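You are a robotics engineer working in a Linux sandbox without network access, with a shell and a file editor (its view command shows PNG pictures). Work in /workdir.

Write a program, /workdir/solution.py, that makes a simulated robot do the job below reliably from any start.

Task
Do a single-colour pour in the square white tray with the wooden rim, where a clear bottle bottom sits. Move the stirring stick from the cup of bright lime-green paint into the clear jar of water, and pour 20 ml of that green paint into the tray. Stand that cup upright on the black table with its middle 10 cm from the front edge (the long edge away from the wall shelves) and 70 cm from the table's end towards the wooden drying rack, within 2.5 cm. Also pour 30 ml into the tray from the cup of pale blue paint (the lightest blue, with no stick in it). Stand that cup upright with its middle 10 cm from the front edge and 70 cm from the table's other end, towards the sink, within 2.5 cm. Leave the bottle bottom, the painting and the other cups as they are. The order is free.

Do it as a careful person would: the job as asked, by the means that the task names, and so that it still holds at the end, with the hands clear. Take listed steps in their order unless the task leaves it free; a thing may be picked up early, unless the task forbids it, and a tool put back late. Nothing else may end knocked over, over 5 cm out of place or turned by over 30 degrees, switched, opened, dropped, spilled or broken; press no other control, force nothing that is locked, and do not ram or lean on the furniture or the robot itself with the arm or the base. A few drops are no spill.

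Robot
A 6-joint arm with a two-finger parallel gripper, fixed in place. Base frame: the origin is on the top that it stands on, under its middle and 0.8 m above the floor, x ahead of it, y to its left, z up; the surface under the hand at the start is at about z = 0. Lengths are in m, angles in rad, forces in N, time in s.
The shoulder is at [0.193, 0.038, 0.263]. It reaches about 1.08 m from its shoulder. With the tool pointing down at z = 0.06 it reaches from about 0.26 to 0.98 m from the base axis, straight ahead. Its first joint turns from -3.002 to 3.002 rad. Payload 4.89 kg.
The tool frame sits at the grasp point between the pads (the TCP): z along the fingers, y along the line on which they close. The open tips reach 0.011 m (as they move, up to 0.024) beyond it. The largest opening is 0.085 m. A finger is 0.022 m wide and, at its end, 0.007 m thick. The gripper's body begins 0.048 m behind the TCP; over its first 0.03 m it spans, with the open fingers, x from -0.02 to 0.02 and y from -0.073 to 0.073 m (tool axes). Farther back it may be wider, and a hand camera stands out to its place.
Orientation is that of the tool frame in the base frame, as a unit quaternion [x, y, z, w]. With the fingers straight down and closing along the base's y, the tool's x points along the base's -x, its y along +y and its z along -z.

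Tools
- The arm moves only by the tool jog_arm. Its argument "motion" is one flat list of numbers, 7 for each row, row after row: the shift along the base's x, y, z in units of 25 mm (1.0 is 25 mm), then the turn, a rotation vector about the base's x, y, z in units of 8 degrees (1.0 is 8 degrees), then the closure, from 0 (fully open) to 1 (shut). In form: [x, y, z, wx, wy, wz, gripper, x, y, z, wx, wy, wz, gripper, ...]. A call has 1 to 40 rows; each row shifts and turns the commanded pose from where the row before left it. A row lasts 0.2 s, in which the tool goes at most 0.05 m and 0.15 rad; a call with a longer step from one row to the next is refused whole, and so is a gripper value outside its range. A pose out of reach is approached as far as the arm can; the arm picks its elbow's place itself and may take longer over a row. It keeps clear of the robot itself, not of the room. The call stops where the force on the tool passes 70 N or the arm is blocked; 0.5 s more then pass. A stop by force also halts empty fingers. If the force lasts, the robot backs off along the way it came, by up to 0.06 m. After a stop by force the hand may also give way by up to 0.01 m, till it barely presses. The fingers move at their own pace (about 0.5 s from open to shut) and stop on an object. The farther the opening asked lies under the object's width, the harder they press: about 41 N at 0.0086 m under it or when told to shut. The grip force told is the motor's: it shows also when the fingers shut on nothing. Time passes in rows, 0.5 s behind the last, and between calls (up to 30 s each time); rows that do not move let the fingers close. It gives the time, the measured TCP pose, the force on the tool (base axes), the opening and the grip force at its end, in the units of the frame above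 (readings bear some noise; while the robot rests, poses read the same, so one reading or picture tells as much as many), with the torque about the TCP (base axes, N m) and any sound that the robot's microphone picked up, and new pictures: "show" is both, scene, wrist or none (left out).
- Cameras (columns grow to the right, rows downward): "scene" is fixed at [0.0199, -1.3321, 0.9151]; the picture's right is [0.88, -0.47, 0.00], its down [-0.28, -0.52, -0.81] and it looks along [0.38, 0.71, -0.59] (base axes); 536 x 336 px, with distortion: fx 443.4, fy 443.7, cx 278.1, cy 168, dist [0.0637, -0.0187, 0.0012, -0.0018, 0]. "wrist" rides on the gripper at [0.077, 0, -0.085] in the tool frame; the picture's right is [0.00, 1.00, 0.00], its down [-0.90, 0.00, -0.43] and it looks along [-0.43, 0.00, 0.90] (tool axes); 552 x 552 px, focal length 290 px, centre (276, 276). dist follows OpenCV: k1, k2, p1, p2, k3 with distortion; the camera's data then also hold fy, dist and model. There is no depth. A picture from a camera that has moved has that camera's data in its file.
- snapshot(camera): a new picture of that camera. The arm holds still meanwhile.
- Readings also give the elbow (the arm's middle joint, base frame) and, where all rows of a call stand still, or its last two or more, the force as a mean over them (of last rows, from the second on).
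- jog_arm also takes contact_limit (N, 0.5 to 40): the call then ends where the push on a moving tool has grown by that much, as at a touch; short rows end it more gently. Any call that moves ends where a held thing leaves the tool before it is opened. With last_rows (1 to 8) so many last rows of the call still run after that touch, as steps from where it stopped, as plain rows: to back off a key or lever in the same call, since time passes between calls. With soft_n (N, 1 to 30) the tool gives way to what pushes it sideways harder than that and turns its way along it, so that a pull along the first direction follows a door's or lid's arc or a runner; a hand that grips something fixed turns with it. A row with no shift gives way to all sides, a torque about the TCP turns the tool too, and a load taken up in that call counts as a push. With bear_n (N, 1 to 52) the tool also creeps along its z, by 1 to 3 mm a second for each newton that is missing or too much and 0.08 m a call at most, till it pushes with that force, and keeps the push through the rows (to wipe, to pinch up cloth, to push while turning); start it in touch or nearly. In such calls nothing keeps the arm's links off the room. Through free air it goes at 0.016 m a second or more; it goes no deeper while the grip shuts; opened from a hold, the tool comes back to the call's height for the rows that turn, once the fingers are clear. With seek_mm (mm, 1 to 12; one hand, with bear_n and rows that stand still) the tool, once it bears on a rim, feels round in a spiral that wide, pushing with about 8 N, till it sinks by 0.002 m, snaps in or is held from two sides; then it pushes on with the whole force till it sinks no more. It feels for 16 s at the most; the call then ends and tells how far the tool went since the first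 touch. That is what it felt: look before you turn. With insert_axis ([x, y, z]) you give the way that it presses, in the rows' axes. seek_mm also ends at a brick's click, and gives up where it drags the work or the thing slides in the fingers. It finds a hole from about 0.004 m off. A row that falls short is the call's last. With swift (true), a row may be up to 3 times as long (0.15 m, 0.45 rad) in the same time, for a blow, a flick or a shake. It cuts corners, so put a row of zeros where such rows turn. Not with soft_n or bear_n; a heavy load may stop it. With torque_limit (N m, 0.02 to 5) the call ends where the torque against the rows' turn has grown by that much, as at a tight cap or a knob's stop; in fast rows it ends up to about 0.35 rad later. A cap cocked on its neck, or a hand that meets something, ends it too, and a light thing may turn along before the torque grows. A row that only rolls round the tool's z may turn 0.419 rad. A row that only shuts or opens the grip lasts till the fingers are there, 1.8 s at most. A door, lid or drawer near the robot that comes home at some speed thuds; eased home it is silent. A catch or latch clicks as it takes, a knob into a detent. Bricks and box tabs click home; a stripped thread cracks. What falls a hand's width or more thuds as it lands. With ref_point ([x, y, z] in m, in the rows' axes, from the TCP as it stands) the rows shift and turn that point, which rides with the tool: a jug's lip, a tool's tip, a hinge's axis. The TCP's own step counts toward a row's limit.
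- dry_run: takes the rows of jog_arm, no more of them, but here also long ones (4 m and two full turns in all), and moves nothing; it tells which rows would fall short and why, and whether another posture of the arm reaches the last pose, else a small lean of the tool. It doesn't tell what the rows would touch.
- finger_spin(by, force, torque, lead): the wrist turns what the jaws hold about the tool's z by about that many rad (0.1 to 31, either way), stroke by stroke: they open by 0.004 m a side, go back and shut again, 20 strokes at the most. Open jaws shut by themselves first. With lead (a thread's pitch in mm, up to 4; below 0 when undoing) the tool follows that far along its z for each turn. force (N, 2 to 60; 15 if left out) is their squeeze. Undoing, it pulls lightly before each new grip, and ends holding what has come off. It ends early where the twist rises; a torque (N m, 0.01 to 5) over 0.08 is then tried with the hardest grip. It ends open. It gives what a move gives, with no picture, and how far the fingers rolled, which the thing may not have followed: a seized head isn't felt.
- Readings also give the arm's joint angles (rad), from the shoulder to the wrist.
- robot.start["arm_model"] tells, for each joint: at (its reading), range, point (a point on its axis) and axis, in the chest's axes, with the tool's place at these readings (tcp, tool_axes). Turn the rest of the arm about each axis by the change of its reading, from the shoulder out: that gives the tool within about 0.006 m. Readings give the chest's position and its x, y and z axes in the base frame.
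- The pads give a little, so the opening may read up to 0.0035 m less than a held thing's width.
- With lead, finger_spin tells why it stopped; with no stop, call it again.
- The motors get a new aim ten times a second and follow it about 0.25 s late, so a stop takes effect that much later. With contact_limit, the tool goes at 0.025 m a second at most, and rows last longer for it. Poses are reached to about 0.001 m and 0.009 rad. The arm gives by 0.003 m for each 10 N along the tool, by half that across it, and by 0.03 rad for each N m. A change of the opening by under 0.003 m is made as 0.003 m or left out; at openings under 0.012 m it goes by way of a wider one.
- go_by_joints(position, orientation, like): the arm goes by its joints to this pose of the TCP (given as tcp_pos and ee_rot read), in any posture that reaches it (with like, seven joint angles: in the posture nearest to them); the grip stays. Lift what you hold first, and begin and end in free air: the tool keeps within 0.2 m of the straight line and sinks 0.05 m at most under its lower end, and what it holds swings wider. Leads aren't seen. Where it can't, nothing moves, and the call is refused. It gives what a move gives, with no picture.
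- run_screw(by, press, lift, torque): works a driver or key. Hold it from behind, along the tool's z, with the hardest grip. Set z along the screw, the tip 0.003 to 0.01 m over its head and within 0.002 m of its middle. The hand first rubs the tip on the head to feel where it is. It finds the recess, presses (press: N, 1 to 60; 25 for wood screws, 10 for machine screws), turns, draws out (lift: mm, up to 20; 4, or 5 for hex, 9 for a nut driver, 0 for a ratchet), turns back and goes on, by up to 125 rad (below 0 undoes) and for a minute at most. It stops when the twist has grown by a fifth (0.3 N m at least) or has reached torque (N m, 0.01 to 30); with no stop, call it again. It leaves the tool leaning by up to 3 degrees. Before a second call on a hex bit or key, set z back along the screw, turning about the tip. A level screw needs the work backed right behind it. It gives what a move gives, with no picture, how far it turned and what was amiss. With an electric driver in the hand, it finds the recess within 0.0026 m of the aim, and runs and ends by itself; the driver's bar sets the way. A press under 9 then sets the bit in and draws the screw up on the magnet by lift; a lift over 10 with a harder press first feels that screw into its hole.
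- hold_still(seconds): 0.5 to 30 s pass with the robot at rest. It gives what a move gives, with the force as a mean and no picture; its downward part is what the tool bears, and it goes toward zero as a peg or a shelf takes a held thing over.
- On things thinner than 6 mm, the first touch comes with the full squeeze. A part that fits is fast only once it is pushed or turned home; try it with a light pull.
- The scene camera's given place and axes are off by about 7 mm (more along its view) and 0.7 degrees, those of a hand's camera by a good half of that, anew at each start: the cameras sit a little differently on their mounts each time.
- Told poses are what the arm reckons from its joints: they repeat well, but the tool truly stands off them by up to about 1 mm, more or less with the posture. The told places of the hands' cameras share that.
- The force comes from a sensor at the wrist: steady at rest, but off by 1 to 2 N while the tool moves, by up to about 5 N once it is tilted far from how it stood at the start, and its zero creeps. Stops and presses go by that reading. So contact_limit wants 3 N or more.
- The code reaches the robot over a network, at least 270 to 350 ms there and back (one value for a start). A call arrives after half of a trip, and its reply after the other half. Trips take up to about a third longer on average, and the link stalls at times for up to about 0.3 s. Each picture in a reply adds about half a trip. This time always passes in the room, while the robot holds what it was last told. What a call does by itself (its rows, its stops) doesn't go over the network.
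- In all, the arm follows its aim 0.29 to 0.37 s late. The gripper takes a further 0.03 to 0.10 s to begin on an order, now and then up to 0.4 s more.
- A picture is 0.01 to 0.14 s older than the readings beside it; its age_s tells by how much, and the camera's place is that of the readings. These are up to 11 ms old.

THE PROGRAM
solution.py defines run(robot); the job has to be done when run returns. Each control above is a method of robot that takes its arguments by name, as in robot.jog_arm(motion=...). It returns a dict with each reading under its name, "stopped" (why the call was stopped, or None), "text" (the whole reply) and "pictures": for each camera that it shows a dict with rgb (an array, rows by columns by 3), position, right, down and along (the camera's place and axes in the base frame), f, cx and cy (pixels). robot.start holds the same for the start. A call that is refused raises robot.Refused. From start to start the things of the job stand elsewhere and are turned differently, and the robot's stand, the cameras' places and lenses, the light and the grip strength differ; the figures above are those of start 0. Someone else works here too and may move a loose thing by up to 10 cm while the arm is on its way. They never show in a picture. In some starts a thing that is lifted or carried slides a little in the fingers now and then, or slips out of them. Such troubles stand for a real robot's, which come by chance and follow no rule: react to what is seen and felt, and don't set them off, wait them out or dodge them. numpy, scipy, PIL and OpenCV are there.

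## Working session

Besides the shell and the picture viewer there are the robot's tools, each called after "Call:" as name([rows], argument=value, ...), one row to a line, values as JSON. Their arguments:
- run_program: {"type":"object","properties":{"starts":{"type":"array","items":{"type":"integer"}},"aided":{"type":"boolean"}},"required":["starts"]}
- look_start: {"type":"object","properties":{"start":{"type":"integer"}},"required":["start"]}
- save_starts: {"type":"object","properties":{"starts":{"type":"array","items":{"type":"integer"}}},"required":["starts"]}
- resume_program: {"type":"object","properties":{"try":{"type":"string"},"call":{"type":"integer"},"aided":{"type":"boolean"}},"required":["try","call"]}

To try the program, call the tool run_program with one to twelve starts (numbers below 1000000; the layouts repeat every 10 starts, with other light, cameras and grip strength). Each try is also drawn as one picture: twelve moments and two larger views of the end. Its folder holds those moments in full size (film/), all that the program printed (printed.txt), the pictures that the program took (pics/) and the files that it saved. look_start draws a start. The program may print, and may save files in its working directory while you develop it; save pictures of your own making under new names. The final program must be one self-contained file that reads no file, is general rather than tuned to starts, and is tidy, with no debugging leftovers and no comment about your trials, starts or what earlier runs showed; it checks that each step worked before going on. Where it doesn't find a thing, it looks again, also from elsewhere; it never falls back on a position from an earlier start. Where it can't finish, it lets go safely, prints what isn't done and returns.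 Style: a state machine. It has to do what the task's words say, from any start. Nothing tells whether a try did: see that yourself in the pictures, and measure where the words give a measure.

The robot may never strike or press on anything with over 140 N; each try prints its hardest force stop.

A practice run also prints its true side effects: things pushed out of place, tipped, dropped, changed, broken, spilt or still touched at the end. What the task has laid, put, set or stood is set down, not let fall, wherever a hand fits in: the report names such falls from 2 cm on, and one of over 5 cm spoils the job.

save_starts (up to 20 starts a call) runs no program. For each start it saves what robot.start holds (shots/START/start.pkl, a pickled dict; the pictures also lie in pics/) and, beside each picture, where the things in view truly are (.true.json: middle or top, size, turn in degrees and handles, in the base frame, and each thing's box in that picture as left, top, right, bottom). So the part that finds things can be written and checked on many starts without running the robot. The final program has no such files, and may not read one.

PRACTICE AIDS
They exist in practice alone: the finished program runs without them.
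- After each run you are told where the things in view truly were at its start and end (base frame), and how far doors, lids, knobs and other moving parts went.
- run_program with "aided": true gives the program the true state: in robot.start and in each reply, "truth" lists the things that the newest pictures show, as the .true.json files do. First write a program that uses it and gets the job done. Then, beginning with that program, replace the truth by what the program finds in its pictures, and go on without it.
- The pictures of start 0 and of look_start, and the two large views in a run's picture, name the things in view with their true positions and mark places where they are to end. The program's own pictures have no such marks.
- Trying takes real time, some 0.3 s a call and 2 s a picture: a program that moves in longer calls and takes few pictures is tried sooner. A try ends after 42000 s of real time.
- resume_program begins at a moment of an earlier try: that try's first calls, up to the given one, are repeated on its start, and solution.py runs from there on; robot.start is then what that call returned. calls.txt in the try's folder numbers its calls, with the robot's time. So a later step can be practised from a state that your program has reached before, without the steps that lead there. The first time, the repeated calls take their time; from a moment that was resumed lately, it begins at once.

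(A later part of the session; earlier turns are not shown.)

```bash
cd /workdir; sed -n 1,420p dev/p2_vision.py
```

```text
from p1_core import *  # dev


# ---------------------------------------------------------------- pictures

class Lens:
    """The hand camera's error on its mount: a shift and a turn in its own axes."""

    def __init__(self):
        self.error = np.zeros(6)


class View:
    """A picture of the hand camera, with the fingers masked out."""

    def __init__(self, picture, lens, gap=FULL_GAP):
        self.rgb = picture["rgb"].astype(np.float32)
        self.lens, self.focal = lens, picture["f"]
        self.centre = np.array([picture["cx"], picture["cy"]]) - 0.5
        self.told_place = np.array(picture["position"], float)
        self.told_axes = Rotation.from_matrix(
            np.column_stack([picture["right"], picture["down"], picture["along"]])).as_matrix()
        self.brightness = np.log(self.rgb.mean(2) + 25)
        self.open = self._unhidden(gap)

    def _unhidden(self, gap):
        mask = np.ones(self.rgb.shape[:2], np.uint8)
        tip, half = tip_reach(gap), gap / 2
        boxes = [[(x, y, z) for x in (-0.02, 0.02) for y in (-0.05, 0.05) for z in (-0.052, -0.06)]]
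        for side in (-1, 1):
            for rings in (((tip, 0.011, 0, 0.007), (tip - 0.037, 0.011, 0, 0.012)),
                          ((tip - 0.033, 0.016, 0, 0.022), (-0.06, 0.02, -0.01, 0.06))):
                boxes.append([(x, side * (half + y), z) for z, width, *ys in rings
                              for x in (-width, width) for y in ys])
        for box in boxes:
            local = (np.array(box) - CAMERA_PLACE) @ CAMERA_AXES
            corners = self.centre + self.focal * local[:, :2] / local[:, 2:]
            cv2.fillConvexPoly(mask, cv2.convexHull(corners.astype(np.int32)), 0)
        return cv2.erode(mask, np.ones((21, 21), np.uint8)).astype(np.float32)

    @property
    def place(self):
        return self.told_place + self.told_axes @ self.lens.error[:3]

    @property
    def axes(self):
        return self.told_axes @ turn(self.lens.error[3:])

    def pixels(self, points):
        local = (points - self.place) @ self.axes
        return self.centre + self.focal * local[..., :2] / np.maximum(local[..., 2:], 1e-3)

    def rays(self, pixels):
        flat = (pixels - self.centre) / self.focal
        return np.concatenate([flat, np.ones_like(flat[..., :1])], -1) @ self.axes.T

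    def on_level(self, pixels, z):
        """Where these pixels' rays meet the level plane at height z."""
        rays = self.rays(pixels)
        return self.place + rays * (z - self.place[2]) / np.minimum(rays[..., 2:], -1e-3)

    def pixel_size(self, point):
        return np.linalg.norm(point - self.place) / self.focal

    def sample(self, image, points):
        """An image of this view's size, read at a 2D array of points in the room."""
        pixels = np.clip(self.pixels(points), -1e4, 1e4).astype(np.float32)
        return cv2.remap(image, pixels[..., 0], pixels[..., 1], cv2.INTER_LINEAR)

    def relative_to(self, pose):
        """The same picture with its camera told in another frame, and nothing masked."""
        view, inverse = copy(self), np.linalg.inv(pose)
        view.told_place, view.told_axes = apply(inverse, self.told_place), inverse[:3, :3] @ self.told_axes
        view.open = np.ones_like(self.open)
        return view

    def hide(self, points):
        outline = cv2.convexHull(np.clip(self.pixels(points), -1e4, 1e4).astype(np.int32))
        cv2.fillConvexPoly(self.open, outline, 0)

    def shows(self, point, radius):
        return self.sample(self.open, point + radius * circle(24)[None]).mean() > 0.85


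def circle(count):
    return heading(np.arange(count) * 2 * np.pi / count)


def combinations(*ranges):
    return [part.ravel() for part in np.meshgrid(*ranges)]


def hue_and_saturation(rgb):
    hsv = cv2.cvtColor(np.asarray(rgb, np.float32).reshape(1, -1, 3), cv2.COLOR_RGB2HSV)
    return hsv[0, :, 0].reshape(rgb.shape[:-1]), hsv[0, :, 1].reshape(rgb.shape[:-1])


def soft_band(x, low, high, edge):
    """1 between low and high, falling to 0 over the edge's width outside."""
    return np.clip(np.minimum(x - low, high - x) / edge + 1, 0, 1)


def woodness(rgb):
    hue, saturation = hue_and_saturation(rgb)
    return (soft_band(hue, 24, 52, 10) * soft_band(saturation, 0.22, 0.62, 0.08)
            * soft_band(rgb.max(-1), 90, 256, 30)).astype(np.float32)


class Grid:
    """A square of level cells round a place, to which pictures are rectified."""

    def __init__(self, middle, half, cell):
        steps = np.arange(-half, half + cell / 2, cell)
        x, y = np.meshgrid(middle[0] + steps, middle[1] + steps)
        self.points, self.cell = np.stack([x, y, np.zeros_like(x)], -1), cell

    def rectify(self, view, image, z):
        return view.sample(image, self.points + UP * z)

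    def offsets(self, reach):
        steps = np.arange(-int(reach / self.cell), int(reach / self.cell) + 1) * self.cell
        return np.meshgrid(steps, steps)

    def peaks(self, score, least, apart):
        """Local maxima as (score, point), the best first."""
        tops = (score >= maximum_filter(score, int(2 * apart / self.cell) + 1)) & (score > least)
        found = []
        for i in np.argsort(-score[tops]):
            point = self.points[tops][i]
            if all(flat_distance(point, other) > apart for _, other in found):
                found.append((float(score[tops][i]), point))
        return found


def ring_evidence(view, grid, z, radius):
    """For each cell: how well the picture's edges follow a level circle round it, and how much shows."""
    image = cv2.GaussianBlur(grid.rectify(view, view.brightness, z), (0, 0), 0.6)
    shown = cv2.erode(grid.rectify(view, view.open, z), np.ones((5, 5), np.uint8))
    gx, gy = cv2.Sobel(image, cv2.CV_32F, 1, 0) / 8, cv2.Sobel(image, cv2.CV_32F, 0, 1) / 8
    norm = shown / (gx * gx + gy * gy + 0.03 ** 2)
    x, y = grid.offsets(radius + 4 * grid.cell)
    ring = np.exp(-0.5 * ((np.hypot(x, y) - radius) / (0.7 * grid.cell)) ** 2)
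    ring, angle = ring / ring.sum(), np.arctan2(y, x)
    score = (cv2.filter2D((gx * gx - gy * gy) * norm, -1, ring * np.cos(2 * angle))
             + cv2.filter2D(2 * gx * gy * norm, -1, ring * np.sin(2 * angle)))
    return score, cv2.filter2D(shown, -1, ring, borderType=cv2.BORDER_CONSTANT)


def pooled_evidence(views, grid, z, radius, slack):
    """Ring evidence averaged over the views that show each cell well; each may be off by the slack."""
    total, weight = 0, 0
    for view in views:
        score, shown = ring_evidence(view, grid, z, radius)
        offset = grid.points + UP * z - view.place
        distance = np.linalg.norm(offset, axis=-1)
        trust = (shown > 0.8) * soft_band(-offset[..., 2] / distance, 0.7, 1, 0.25) * (0.5 / distance) ** 2
        total = total + trust * maximum_filter(score, 2 * round(slack / grid.cell) + 1)
        weight = weight + trust
    return total / (weight + 0.15)


# ---------------------------------------------------------------- cups

@dataclass(eq=False)
class Cup:
    place: np.ndarray
    hue: float
    saturation: float
    whiteness: float            # of its rim
    stick: object = None
    bare: bool = False          # known to hold no stick


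def rim_pixels(view, place):
    """Pixels on the bright line of the rim of a cup that stands near this place."""
    centre, spokes = at_height(place, CUP_HEIGHT), circle(48)
    width = max(0.001, 0.8 * view.pixel_size(centre))
    radii = RIM_MIDDLE + width * np.linspace(-8, 8, 65)
    points = centre + radii[:, None, None] * spokes
    white = gaussian_filter1d(view.sample(view.rgb.min(2), points), 2.5, axis=0)
    ridge = white[8:-8] - np.maximum(white[:-16], white[16:])
    best = ridge[8:-8].argmax(0) + 8
    columns = np.arange(len(spokes))
    good = (ridge[best, columns] > 15) & (view.sample(view.open, points).min(0) > 0.5)
    return view.pixels(points[best + 8, columns][good])


def rim_misfit(view, pixels, place):
    """How far, in pixels, these rim pixels lie off the rim of a cup at this place."""
    points = view.on_level(pixels, CUP_HEIGHT)
    return (np.hypot(*(points[:, :2] - place[:2]).T) - RIM_MIDDLE) / view.pixel_size(at_height(place, CUP_HEIGHT))


def fit_rim(view, place):
    """A cup's place as one view has it, with the rim's pixels; None if no rim shows there."""
    centre = at_height(place, CUP_HEIGHT)
    if not view.shows(centre, RIM_OUTER):
        return None
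    grid = Grid(place, 0.055, max(0.001, 0.7 * view.pixel_size(centre)))
    score = ring_evidence(view, grid, CUP_HEIGHT, RIM_MIDDLE)[0]
    score[np.linalg.norm(grid.points - at_height(place, 0), axis=-1) > 0.012] = -1
    place = rough = grid.points.reshape(-1, 3)[score.argmax()]
    for _ in range(2):
        pixels = rim_pixels(view, place)
        if len(pixels) < 16:
            break
        fit = least_squares(lambda xy: rim_misfit(view, pixels, xy), place[:2], loss="cauchy", f_scale=0.4)
        place = at_height(fit.x, 0)
        pixels = pixels[np.abs(fit.fun) < max(1.0, 0.001 / view.pixel_size(centre))]
    if len(pixels) >= 18:
        return place, pixels
    return (rough, np.empty((0, 2))) if score.max() > 0.55 else None


def inside_colour(view, place):
    """The colour inside a cup, leaving out what glare has bleached."""
    radii = np.linspace(0.012, 0.028, 6)[:, None, None]
    inside = view.sample(view.rgb, at_height(place, CUP_HEIGHT) + radii * circle(36)).reshape(-1, 3)
    saturation = hue_and_saturation(inside)[1]
    return np.median(inside[saturation >= 0.6 * np.percentile(saturation, 80)], axis=0)


def rim_whiteness(view, place):
    radii = np.linspace(RIM_INNER - 0.001, RIM_OUTER + 0.001, 5)[:, None, None]
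    return np.percentile(view.sample(view.rgb.min(2), at_height(place, CUP_HEIGHT) + radii * circle(36)).max(0), 30)


def find_cups(views, middle, half):
    """The upright cups that these views show round a place."""
    grid = Grid(middle, half, 0.002)
    cups = []
    for _, place in grid.peaks(pooled_evidence(views, grid, CUP_HEIGHT, RIM_MIDDLE, 0.004), 0.4, 0.055):
        fits = [(view, fit[0]) for view in views if (fit := fit_rim(view, place))]
        if fits:
            weights = [view.pixel_size(spot) ** -3 for view, spot in fits]
            colour = np.average([inside_colour(view, spot) for view, spot in fits], axis=0, weights=weights)
            hue, saturation = hue_and_saturation(colour)
            whiteness = np.median([rim_whiteness(view, spot) for view, spot in fits])
            if whiteness > 105 and np.isfinite(hue):
                cups.append(Cup(np.average([spot for _, spot in fits], axis=0, weights=weights),
                                float(hue), float(saturation), float(whiteness)))
    return cups


def calibrate(lens, views, places):
    """Finds the camera's error on its mount, so that all views agree on where the cups stand."""
    sightings = [(i, view, fit[1]) for i, place in enumerate(places) for view in views
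                 if (fit := fit_rim(view, place))]

    def misfit(x):
        lens.error = x[:6] / 1000
        spots = x[6:].reshape(-1, 2) / 1000
        rims = [rim_misfit(view, pixels, spots[i]) for i, view, pixels in sightings]
        return np.concatenate([*rims, x[:3] / 3, x[3:6] / 6, (spots - np.array(places)[:, :2]).ravel()])

    guess = np.concatenate([lens.error, np.array(places)[:, :2].ravel()]) * 1000
    lens.error = least_squares(misfit, guess, loss="soft_l1", f_scale=0.7).x[:6] / 1000


# ---------------------------------------------------------------- a cup in the hand

class Edges:
    """How sharply a picture's colours change across closed curves in the room."""

    def __init__(self, view, blur):
        image = cv2.GaussianBlur(np.log(view.rgb + 25), (0, 0), blur)
        gx, gy = (cv2.Sobel(image, cv2.CV_32F, *order) * blur / 8 for order in ((1, 0), (0, 1)))
        self.view, self.tensor = view, np.dstack([(gx * gx).mean(2), (gx * gy).mean(2), (gy * gy).mean(2)])

    def along(self, curves, half_step, weights=1):
        """For each curve a score from 0 to 1; a change of half_step counts half."""
        pixels = self.view.pixels(curves).astype(np.float32)
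        tangent = np.roll(pixels, 1, -2) - np.roll(pixels, -1, -2)
        length = np.linalg.norm(tangent, axis=-1) + 1e-6
        tx, ty = np.moveaxis(tangent, -1, 0) / length
        xx, xy, yy = np.moveaxis(cv2.remap(self.tensor, pixels[..., 0], pixels[..., 1], cv2.INTER_LINEAR), -1, 0)
        step = np.sqrt(np.maximum(xx * ty * ty - 2 * xy * tx * ty + yy * tx * tx, 0))
        return np.sum(step / (step + half_step) * length * weights, -1) / (np.sum(length * weights, -1) + 1e-6)


@dataclass
class HeldCup:
    """A cup's pose in the room, and its rim's width between the fingers as a share of the free width."""
    pose: np.ndarray
    squash: float
    score: float


def held_cup(view, expected):
    """The held cup, which may have slid since it had the expected pose, or None."""
    local, best = view.relative_to(expected), np.array([0, 0, 0, 0.93])
    for blur, step, counts in ((2.5, 0.0018, (7, 2, 7, 0)), (1.2, 0.0006, (3, 2, 3, 2)), (0.8, 0.0002, (3, 2, 3, 2))):
        trials = best + step * np.column_stack(combinations(*(np.arange(-n, n + 1) for n in counts))) * [1, 1, 2, 25]
        ovals = circle(48) * np.insert(np.ones((len(trials), 1, 2)), 1, trials[:, None, 3], axis=2)
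        edges, centres = Edges(local, blur), trials[:, None, :3] + CUP_HEIGHT * UP
        score = np.mean([edges.along(centres + radius * ovals, 0.05) for radius in (RIM_INNER, RIM_OUTER)], axis=0)
        best = trials[score.argmax()]
    cup = HeldCup(expected @ make_pose(best[:3], np.eye(3)), best[3], float(score.max()))
    return cup if cup.score > 0.35 else None


def volume_below(up, level):
    """The volume in a cup under the plane of points p with p . up = level, in the cup's axes."""
    share = (np.arange(100) + 0.5) / 100
    z, radius = CUP_FLOOR + share * (CUP_HEIGHT - CUP_FLOOR), CUP_INNER_FOOT + share * (RIM_INNER - CUP_INNER_FOOT)
    chord = np.clip((z * up[2] - level) / (np.hypot(*up[:2]) + 1e-9) / radius, -1, 1)
    return 1e6 * (CUP_HEIGHT - CUP_FLOOR) * np.mean(radius ** 2 * (np.arccos(chord) - chord * np.sqrt(1 - chord ** 2)))


def capacity(tilt):
    """The volume that reaches the lip of a cup with this tilt."""
    up = leaning(np.pi, tilt)
    return volume_below(up, up @ [RIM_INNER, 0, CUP_HEIGHT])


def shorelines(up, levels, squash):
    """Where such planes meet a tilted cup's wall and floor."""
    low = CUP_INNER_FOOT * circle(72) + CUP_FLOOR * UP
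    rise = RIM_INNER * circle(72) * [1, squash, 1] + CUP_HEIGHT * UP - low
    depth = levels[:, None] - low @ up
    on_wall = low + np.clip(depth / (rise @ up + 1e-9), 0, 1)[..., None] * rise
    on_floor = low + depth[..., None] * at_height(up, 0) / (up[:2] @ up[:2])
    return np.where(depth[..., None] < 0, on_floor, on_wall)


def paint_in_cup(view, cup, lean):
    """The volume in a tilted cup by its paint's shoreline, and the cup's lean in the fingers, sought near this one."""
    edges, best = Edges(view, 0.8), (-1, None, None)
    for trial in lean + np.column_stack(combinations(np.arange(-1.5, 1.6, 0.5), np.arange(-3, 3.1, 0.5), 0)) * DEG:
        pose = turned_about(cup.pose, apply(cup.pose, CUP_HEIGHT * UP), cup.pose[:3, :3] @ trial)
        up = pose[2, :3]
        lowest, lip = np.array([[CUP_INNER_FOOT, 0, CUP_FLOOR], [RIM_INNER, 0, CUP_HEIGHT]]) @ up
        levels = np.arange(lowest + 0.004, min(lowest + 0.045, lip + 0.007), 0.00015)
        if len(levels):
            lines = shorelines(up, levels, cup.squash)
            score = edges.along(apply(pose, lines), 0.02, lines[..., 2] < CUP_HEIGHT - 0.01)
            if score.max() > best[0]:
                best = (score.max(), volume_below(up, levels[score.argmax()]), trial)
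    return best


# ---------------------------------------------------------------- sticks

@dataclass
class Stick:
    """A stirring stick: its bare end, the way from there to its painted end, and how sure that is."""
    top: np.ndarray
    down: np.ndarray
    score: float = 0.0

    @property
    def foot(self):
        return self.top + STICK_LENGTH * self.down


def greenness(rgb):
    hue, saturation = hue_and_saturation(rgb)
    return (soft_band(hue, 80, 135, 15) * soft_band(saturation, 0.4, 1, 0.2)
            * soft_band(rgb.max(-1), 50, 256, 25)).astype(np.float32)


def line_contrast(view, image, tops, downs, stations, blur):
    """For each stick: an image's mean at these distances from its top, less its mean beside them."""
    points = tops[:, None] + np.array(stations)[:, None] * downs[:, None]
    across = unit(np.cross(downs, tops - view.place))[:, None] * 0.9 * STICK_WIDTH
    blurred = cv2.GaussianBlur(image * view.open, (0, 0), max(0.6, blur / view.pixel_size(tops.mean(0))))
    on, left, right = (view.sample(blurred, points + side * across).mean(1) for side in (0, -1, 1))
    return on - (left + right) / 2


def best_stick(views, tops, downs, bare=1.0, painted=0.0, blur=0.002):
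    """The candidate whose bare end and green length, weighed as given, the views bear out best."""
    parts = ((bare, woodness, np.linspace(0.004, 0.02, 5), -0.004, 0.4),
             (painted, greenness, np.linspace(0.04, 0.11, 12), STICK_LENGTH + 0.005, 0.2))
    score = 0
    for view in views:
        for weight, likeness, stations, beyond, penalty in parts:
            if weight:
                image = likeness(view.rgb)
                score += weight * (line_contrast(view, image, tops, downs, stations, blur)
                                   - penalty * line_contrast(view, image, tops, downs, [beyond], blur))
    best = np.argmax(score)
    return Stick(tops[best], downs[best], float(score[best]) / len(views) / (bare + painted))


def stick_in_cup(views, place):
    """The stick that leans on the rim of the cup at this place, or None."""
    views = [view for view in views if view.shows(at_height(place, CUP_HEIGHT), RIM_OUTER)]
    if not views:
        return None
    side, lean = combinations(np.arange(0, 360, 2) * DEG, np.arange(14, 40) * DEG)
    up = leaning(side, lean)
    above_rim = STICK_LENGTH - (CUP_HEIGHT - 0.003) / np.cos(lean)
    tops = at_height(place, CUP_HEIGHT) + (RIM_INNER - 0.002) * heading(side) + up * above_rim[:, None]
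    stick = best_stick(views, tops, -up)
    return stick if stick.score > 0.2 else None


def stick_in_hand(view, frame):
    """The held stick, seen edge on, which may have swung between the pads out of this frame; or None."""
    swing, aside = combinations(np.arange(-30, 31) * DEG, np.arange(-2, 2.1, 0.5) * DEG)
    downs = turn(np.column_stack([aside, swing, 0 * swing]) @ frame[:3, :3].T) @ frame[:3, 2]
    stick = best_stick([view], np.tile(frame[:3, 3], (len(downs), 1)), downs, bare=0, painted=1, blur=0.0005)
    return stick if stick.score > 0.2 else None


def stick_in_jar(views, jar):
    """The stick that stands or leans in the jar, or None."""
    side, out, foot_side, foot_out = combinations(np.arange(0, 360, 8) * DEG, np.arange(0, 0.045, 0.006),
                                                  np.arange(0, 360, 20) * DEG, np.arange(0, 0.04, 0.009))
    feet = at_height(jar, JAR_FLOOR) + foot_out[:, None] * heading(foot_side)
    span = at_height(jar, JAR_FLOOR) + out[:, None] * heading(side) - feet
    span[:, 2] = np.sqrt(STICK_LENGTH ** 2 - np.sum(span ** 2, 1))
    stick = best_stick(views, feet + span, -span / STICK_LENGTH, painted=1)
    return stick if stick.score > 0.15 else None


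# ---------------------------------------------------------------- the tray, the jar and the table

@dataclass
```

```bash
cd /workdir; sed -n 420,600p dev/p2_vision.py; cat dev/p3_scene.py
```

```text
@dataclass
class Tray:
    place: np.ndarray
    yaw: float

    @property
    def frame(self):
        return make_pose(self.place, turn(self.yaw * UP))

    def corners(self, reach):
        return [self.place + reach * heading(self.yaw + (45 + 90 * i) * DEG) for i in range(4)]


def find_tray(views, middle, half):
    """The square wooden rim with a light floor inside it, or None."""
    grid = Grid(middle, half, 0.003)
    wood, light, shown = 0, 0, 0.02
    for view in views:
        trust = grid.rectify(view, view.open, TRAY_HEIGHT)
        wood = wood + trust * grid.rectify(view, woodness(view.rgb), TRAY_HEIGHT)
        light = light + trust * grid.rectify(view, soft_band(view.rgb.max(2), 130, 256, 50), TRAY_HEIGHT)
        shown = shown + trust
    wood, light = (wood / shown).astype(np.float32), (light / shown).astype(np.float32)
    x, y = grid.offsets(1.6 * TRAY_HALF)
    best = (0.45, None)
    for yaw in np.arange(0, 90, 3) * DEG:
        out = np.maximum(np.abs(x * np.cos(yaw) + y * np.sin(yaw)), np.abs(y * np.cos(yaw) - x * np.sin(yaw)))
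        rim, floor = soft_band(out, TRAY_HALF - 0.008, TRAY_HALF - 0.002, 0.003), 1.0 * (out < TRAY_HALF - 0.03)
        score = (cv2.filter2D(wood, -1, rim / rim.sum() - floor / floor.sum())
                 * cv2.filter2D(light, -1, floor / floor.sum()))
        if score.max() > best[0]:
            best = (score.max(), Tray(grid.points.reshape(-1, 3)[score.argmax()], yaw))
    return best[1]


def find_jars(views, middle, half, cups, slack=0.002):
    """Places, the likeliest first, where the jar's rim and the edge of its water show together."""
    grid = Grid(middle, half, 0.002)
    water = np.max([pooled_evidence(views, grid, z, JAR_RADIUS - 0.004, slack)
                    for z in np.arange(0.044, 0.07, 0.006)], axis=0)
    score = 0.6 * water + 0.4 * pooled_evidence(views, grid, JAR_HEIGHT, JAR_RADIUS - 0.001, slack)
    for cup in cups:
        if cup.whiteness > 0.8 * np.median([other.whiteness for other in cups]):
            score[np.linalg.norm(grid.points - cup.place, axis=-1) < 0.06] = 0
    return grid.peaks(score, 0.2, 0.05)


def tint(rgb):
    """A colour without its brightness."""
    logs = np.log(rgb + 25.0)
    return logs - logs.mean(-1, keepdims=True)


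def puddle_area(view, tray, landing, hue):
    """The area of the puddle of this hue round the landing point.

    It is taken for a disc cut off by the walls and the bottle bottom, which fills in what glare or a wall hides.
    """
    grid, to_tray = Grid(np.zeros(3), TRAY_INNER_HALF, 0.00125), np.linalg.inv(tray.frame)
    cells, landing = grid.points + (TRAY_FLOOR + PUDDLE_DEPTH / 2) * UP, apply(to_tray, landing)
    radius, ahead = np.linalg.norm(grid.points, axis=-1), grid.points @ unit(landing)
    floor = (radius > BOTTLE_FOOT) & (ahead > -0.04)
    sight = apply(to_tray, view.place) - cells
    at_rim = cells + sight * (TRAY_HEIGHT - cells[..., 2:]) / sight[..., 2:]
    rgb = view.sample(cv2.GaussianBlur(view.rgb, (0, 0), 0.8), apply(tray.frame, cells))
    shown = (floor & (view.sample(view.open, apply(tray.frame, cells)) > 0.99) & (radius > BOTTLE_FOOT + 0.004)
             & (np.maximum(np.abs(at_rim), np.abs(cells))[..., :2].max(-1) < TRAY_INNER_HALF - 0.003))
    bare = shown & (ahead < 0.01)
    if bare.sum() < 100:
        raise Trouble("the tray's floor does not show")
    strength = tint(rgb) @ unit(tint(cv2.cvtColor(np.float32([[[hue, 0.5, 200]]]), cv2.COLOR_HSV2RGB)[0, 0]))
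    strength -= np.percentile(strength[bare], 40)
    paint = strength > max(0.04, 0.2 * np.percentile(strength[shown], 98))
    glare = rgb.min(-1) > min(244, np.percentile(rgb.min(-1)[bare], 90) + 10)
    votes = (shown * np.select([paint, glare], [1.0, 0.0], -1.0) - 0.02)[floor]
    best, count = 0, 0
    for offset in np.column_stack(combinations(*[np.arange(-0.021, 0.022, 0.003)] * 2)):
        rings = (np.linalg.norm(cells[floor][:, :2] - landing[:2] - offset, axis=1) / 0.00025).astype(int)
        score = np.cumsum(np.bincount(rings, votes))
        if score.max() > best:
            best, count = score.max(), np.sum(rings <= score.argmax())
            DBG.update(best=(best, count, score.argmax() * 0.00025, offset))  # dev
    DBG.update(strength=strength, votes=votes, floor=floor, rgb=rgb, landing=landing, **({} if count else dict(best=(0, 0, 0))))  # dev
    return count * grid.cell ** 2


DBG = {}  # dev
# dev
# dev
def cloth_edges(view):
    """Points where the black cloth meets something lighter: place, outward direction and blur in m."""
    smooth = cv2.GaussianBlur(view.brightness, (0, 0), 1.0)
    gx, gy = cv2.Sobel(smooth, cv2.CV_32F, 1, 0) / 8, cv2.Sobel(smooth, cv2.CV_32F, 0, 1) / 8
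    slope = np.hypot(gx, gy)
    rows, columns = np.nonzero((slope > 0.04) & (view.open > 0))
    pixels = np.column_stack([columns, rows]).astype(np.float32)
    normal = unit(np.column_stack([gx[rows, columns], gy[rows, columns]])).astype(np.float32)

    def beside(image, distance):
        spots = np.clip(pixels + distance * normal, 0, np.array(image.shape[::-1]) - 1.001)
        return map_coordinates(image, spots.T[::-1], order=1)

    before, here, after = (beside(slope, d) for d in (-1, 0, 1))
    dark, light = beside(smooth, -4), np.minimum(beside(smooth, 4), beside(smooth, 8))
    good = (here > before) & (here >= after) & (dark < np.log(110)) & (light - dark > 0.2)
    pixels = (pixels + normal * (0.5 * (before - after) / (before - 2 * here + after - 1e-9))[:, None])[good]
    normal = normal[good]
    points = view.on_level(pixels, 0)
    tangent = unit(view.on_level(pixels + normal[:, ::-1] * [1, -1], 0) - points)
    across = view.on_level(pixels + normal, 0) - points
    across -= tangent * np.sum(across * tangent, 1, keepdims=True)
    near = np.linalg.norm(points - view.place, axis=1) < 1.8
    return points[near], azimuth(across[near]), np.linalg.norm(across[near], axis=1)


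class Outline:
    """The cloth's edges in some views, in which the table's four sides are sought."""

    BIN = 0.004

    def __init__(self, views):
        self.points, self.outward, self.blur = (np.concatenate(part) for part in zip(*map(cloth_edges, views)))

    def _facing(self, angle):
        return np.abs(wrap(self.outward - angle)) < 9 * DEG

    def opposite_sides(self, angle, apart, inside, within=True):
        """The best pair of edges about this far apart round some points: votes and their two offsets."""
        bins = np.arange(-2.2, 2.2, self.BIN)
        offsets = self.points @ heading(angle)
        high, low = (gaussian_filter1d(np.histogram(offsets[self._facing(side) & within], bins)[0] * 1.0, 1)
                     for side in (angle, angle + np.pi))
        middles, held = bins[:-1] + self.BIN / 2, np.array(inside) @ heading(angle)
        low[(middles > held.min() - 0.05) | (middles + apart < held.max() + 0.05)] = -1e9
        span, play = round(apart / self.BIN), round(0.03 / self.BIN)
        votes = np.sqrt(np.maximum(low[:-span], 0)) + np.sqrt(maximum_filter(high, 2 * play + 1)[span:])
        i = np.where(low[:-span] < 0, -1, votes).argmax()
        j = i + span - play + high[i + span - play:i + span + play + 1].argmax()
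        return (low[i], high[j]), (middles[i], middles[j])

    def fit_side(self, angle, offset, may_turn, within=True):
        """Refines one side, given by its outward angle and offset: these two and its number of points."""
        for band in (0.012, 0.006):
            near = (self._facing(angle) & within
                    & (np.abs(self.points @ heading(angle) - offset) < band + self.blur))
            if near.sum() < 25:
                break
            fit = least_squares(
                lambda x: (self.points[near] @ heading(angle + may_turn * x[0]) - x[1]) / (self.blur[near] + 0.001),
                [0, offset], loss="cauchy", f_scale=0.5)
            angle, offset = angle + may_turn * fit.x[0], fit.x[1]
        return angle, offset, int(near.sum())

    def front_edge(self, tray, inside):
        """The long side on whose half the tray lies: its outward angle and its offset, or None."""
        def strength(angle):
            return np.sqrt(np.maximum(self.opposite_sides(angle, TABLE_WIDTH, inside)[0], 0)).sum()

        angle = max(np.arange(0, 180, 0.5) * DEG, key=strength)
        low, high = self.opposite_sides(angle, TABLE_WIDTH, inside)[1]
        if tray.place @ heading(angle) < (low + high) / 2:
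            angle, high = angle + np.pi, -low
        angle, offset, count = self.fit_side(angle, high, may_turn=True)
        return (angle, offset) if count >= 150 else None

    def table(self, front, inside):
        """The table behind this front edge, or None. Facing the wall, the rack is left and the sink right."""
        angle, offset = front
        depth = offset - self.points @ heading(angle)
        within = (depth > 0) & (depth < TABLE_WIDTH)
        to_sink = angle + np.pi / 2
        low, high = self.opposite_sides(to_sink, TABLE_LENGTH, inside, within)[1]
        _, rack_end, rack_count = self.fit_side(to_sink + np.pi, -low, False, within)
        _, sink_end, sink_count = self.fit_side(to_sink, high, False, within)
        if min(rack_count, sink_count) < 25:
            return None
        return Table(offset * heading(angle) - rack_end * heading(to_sink), heading(to_sink), rack_end + sink_end)
from p2_vision import *  # dev


# ---------------------------------------------------------------- what is known of the scene

class Scene:
    """The things on the table, and the looks by which they are found and followed."""

    def __init__(self, arm):
        self.arm, self.lens = arm, Lens()
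        self.cups, self.jar, self.tray, self.table = [], None, None, None
        self.overviews = []

    def room(self, without=None):
        if self.table is None:
            return Room(self.arm.kinematics, [(0, 0, 3, 0.18)])
        cylinders = [(*self.tray.place[:2], BOTTLE_RADIUS, BOTTLE_TOP)]
        if self.jar is not None and without is not self.jar:
            cylinders.append((*self.jar[:2], JAR_RADIUS + 0.004, STICK_LENGTH + 0.006))
        for cup in self.cups:
            if cup is without:
                continue
            known = cup.stick or cup.bare
            cylinders.append((*cup.place[:2], *((RIM_OUTER, CUP_HEIGHT) if known else (0.05, STICK_LENGTH))))
            if cup.stick:
                cylinders.append((*cup.stick.top[:2], 0.008, cup.stick.top[2] + 0.002))
        return Room(self.arm.kinematics, cylinders, self.table)

    def snap(self):
        return View(self.arm.robot.snapshot(camera="wrist")["pictures"]["wrist"], self.lens, self.arm.gap)

    def look(self, place, target, roll_from=None, load=()):
        """A view from this place, or None if the camera can't get there; load is what the fingers hold, as spheres."""
        room, tool = self.room(), np.array([*hand_spheres(self.arm.gap), *load])
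        pose = self.arm.viewpoint(place, target, room, tool, roll_from)
        path = pose is not None and self.arm.route(pose, room, tool)
        if not path:
            return None
        self.arm.follow(path)
        return self.snap()

    def look_round(self, point, count, height=0.27, first=0, load=()):
        """Views of a point from several sides."""
        sides, views = np.roll([75, -75, 180, 120, -120, 150, -150, 0], -first) * DEG, []
        for distance in (height / 3, height / 1.5):
            for side in sides:
                if len(views) < count:
                    place = at_height(point, height) + distance * heading(azimuth(point) + side)
                    views += filter(None, [self.look(place, at_height(point, CUP_HEIGHT), load=load)])
        if not views:
            raise Trouble("the camera can't get near")
        return views

    # The survey.

    def survey(self):
        """Finds the tray, the table's sides and the cups, with more and more views till all have shown."""
        camera = self.arm.robot.start["pictures"]["scene"]
        centre = azimuth(camera["position"] - camera["along"] * camera["position"][2] / camera["along"][2])
        middle, reach = 0.6 * heading(centre), 0.75
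        for fan in ((28, 0, -28), (-56, 14, 56), (84, -14, -84)):
            for side in np.array(fan) * DEG:
                out, height, ahead = (0.42, 0.62, 0.58) if abs(side) > 20 * DEG else (0.62, 0.58, 0.8)
                self.overviews += filter(None, [self.look(out * heading(centre + side) + height * UP,
                                                          ahead * heading(centre + 0.8 * side),
                                                          np.clip(1.5 * side, -0.7, 0.7))])
            self._settle_lens(self.overviews, middle, reach)
            self.tray = find_tray(self.overviews, middle, reach)
            front = self.tray and Outline(self.overviews).front_edge(self.tray, self._on_table())
            if front:
                break
        else:
            raise Trouble("the tray or the table's front edge was not found")
        for attempt in range(3):
            self._look_at_ends(front, attempt)
            self._settle_lens(self.overviews, middle, reach)
            if self.measure_table():
                self.cups = [cup for cup in self.cups if self.in_work_area(cup.place)]
                return
        raise Trouble("the table's ends were not found")

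    def _on_table(self):
        return [np.zeros(3), self.tray.place]

    def _settle_lens(self, views, middle, reach):
        cups = find_cups(views, middle, reach)
        if cups:
            calibrate(self.lens, views, [cup.place for cup in cups])
        self.cups = find_cups(views, middle, reach)

    def _look_at_ends(self, front, attempt):
        """Looks both ways along the table, with the camera over the stretch that is known to be table."""
        angle, offset = front
        line = (offset - (0.5, 0.35, 0.42)[attempt] * TABLE_WIDTH) * heading(angle)
        towards_tray = heading(angle + np.pi / 2) * np.sign(self.tray.place @ heading(angle + np.pi / 2))
        stations = [place for along in np.arange(0.1, 0.8, 0.05)
                    if 0.38 < np.linalg.norm(place := line + along * towards_tray) < 0.75]
        for way, places in ((-1, stations), (1, stations[::-1])):
            for place in places:
                view = self.look(place + (0.6 + 0.05 * attempt) * UP, place + way * (0.45 + 0.3 * attempt) * towards_tray)
                if view:
                    self.overviews.append(view)
                    break

    def measure_table(self):
        outline = Outline(self.overviews)
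        front = outline.front_edge(self.tray, self._on_table())
        table = front and outline.table(front, self._on_table())
        self.table = table or self.table
        return bool(table)

    def in_work_area(self, place):
        along = (place - self.table.corner) @ self.table.along
        return 0 < self.table.depth(place) < Room.BACK_STRIP and 0 < along < self.table.length

    def sweep(self, attempt, load=()):
        """Views from half height over the whole work area, for things that the survey has missed."""
        views = []
        for along in np.arange(0.2, self.table.length - 0.1, 0.3):
            target = self.table.point(along, 0.35)
            if 0.3 < np.linalg.norm(target) < 1.15:
                side = azimuth(target) + np.pi + (0.7, -0.7, 0)[attempt % 3]
                views += filter(None, [self.look(target + 0.15 * heading(side) + 0.48 * UP, target, load=load)])
        self.note_cups(views, self.table.point(self.table.length / 2, 0.35), self.table.length / 2)
        return views

    # Single things.

    def note_cups(self, views, middle, half):
        """Brings the list of cups up to date with these views; returns those that they show."""
        found = [cup for cup in find_cups(views, middle, half) if self.in_work_area(cup.place)
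                 and (self.jar is None or flat_distance(cup.place, self.jar) > 0.04)]
        missing = [known for known in self.cups
                   if all(flat_distance(known.place, cup.place) > 0.03 for cup in found)]
        seen = []
        for cup in found:
            same = ([known for known in self.cups if flat_distance(known.place, cup.place) <= 0.03]
                    or sorted((known for known in missing if colour_distance(known, cup) < 1
                               and flat_distance(known.place, cup.place) < 0.25),
                              key=lambda known: colour_distance(known, cup)))
            if same:
                known = same[0]
                missing = [other for other in missing if other is not known]
                known.place, known.hue, known.saturation, known.whiteness = (
                    cup.place, cup.hue, cup.saturation, cup.whiteness)
            else:
                known = cup
                self.cups.append(cup)
            known.stick = stick_in_cup(views, known.place)
            seen.append(known)
        return seen

    def inspect(self, cup):
        """Finds a cup anew from close by, wherever it has been moved; returns the views."""
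        for attempt in range(4):
            aim, close = cup.place, attempt % 2 == 0
            views = self.look_round(aim, 2, 0.27 if close else 0.42, first=attempt)
            if cup in self.note_cups(views, aim, 0.15 if close else 0.3) and close:
                if flat_distance(aim, cup.place) > 0.04:
                    views = self.look_round(cup.place, 2)
                    self.note_cups(views, cup.place, 0.15)
                cup.bare = cup.stick is None
                return views
        self.cups.remove(cup)
        raise Trouble("a cup is no longer where it stood")

    def find_cup(self, choose):
        """The cup that this rule picks from all cups, once a close look has borne the choice out."""
        for attempt in range(4):
            cup = choose(self.cups)
            if cup is None:
                self.sweep(attempt)
                continue
            views = self.inspect(cup)
            if choose(self.cups) is cup:
                return cup, views
        raise Trouble("the cup was not found")

    def jar_near(self, views, place, half, least=0.45):
        jars = find_jars(views, place, half, self.cups)
        return jars[0][1] if jars and jars[0][0] > least else None

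    def find_jar(self, load=()):
        """Looks closely at the likeliest places till one holds the jar; returns the views."""
        middle, views = self.table.point(self.table.length / 2, 0.35), self.overviews
        places = [] if self.jar is None else [self.jar]
        for attempt in range(3):
            places += [place for _, place in find_jars(views, middle, self.table.length / 2, self.cups, 0.004)
                       if self.in_work_area(place) and 0.25 < np.linalg.norm(place) < 1.15][:3]
            for place in places:
                close = self.look_round(place, 2, 0.38 if len(load) else 0.27, attempt, load)
                jar = self.jar_near(close, place, 0.14)
                if jar is not None:
                    self.jar = jar
                    self.cups = [cup for cup in self.cups if flat_distance(cup.place, jar) > 0.05]
                    return close
            places, views = [], self.sweep(attempt, load)
        raise Trouble("the jar was not found")


def colour_distance(a, b):
    return np.hypot((a.hue - b.hue) / 15, (a.saturation - b.saturation) / 0.2)


def lime_green(cups):
    return max((cup for cup in cups if 75 < cup.hue < 135 and cup.saturation > 0.5),
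               key=lambda cup: cup.saturation, default=None)


def pale_blue(cups):
    return min((cup for cup in cups if 183 < cup.hue < 228 and 0.2 < cup.saturation < 0.65 and not cup.stick),
               key=lambda cup: cup.saturation, default=None)
```

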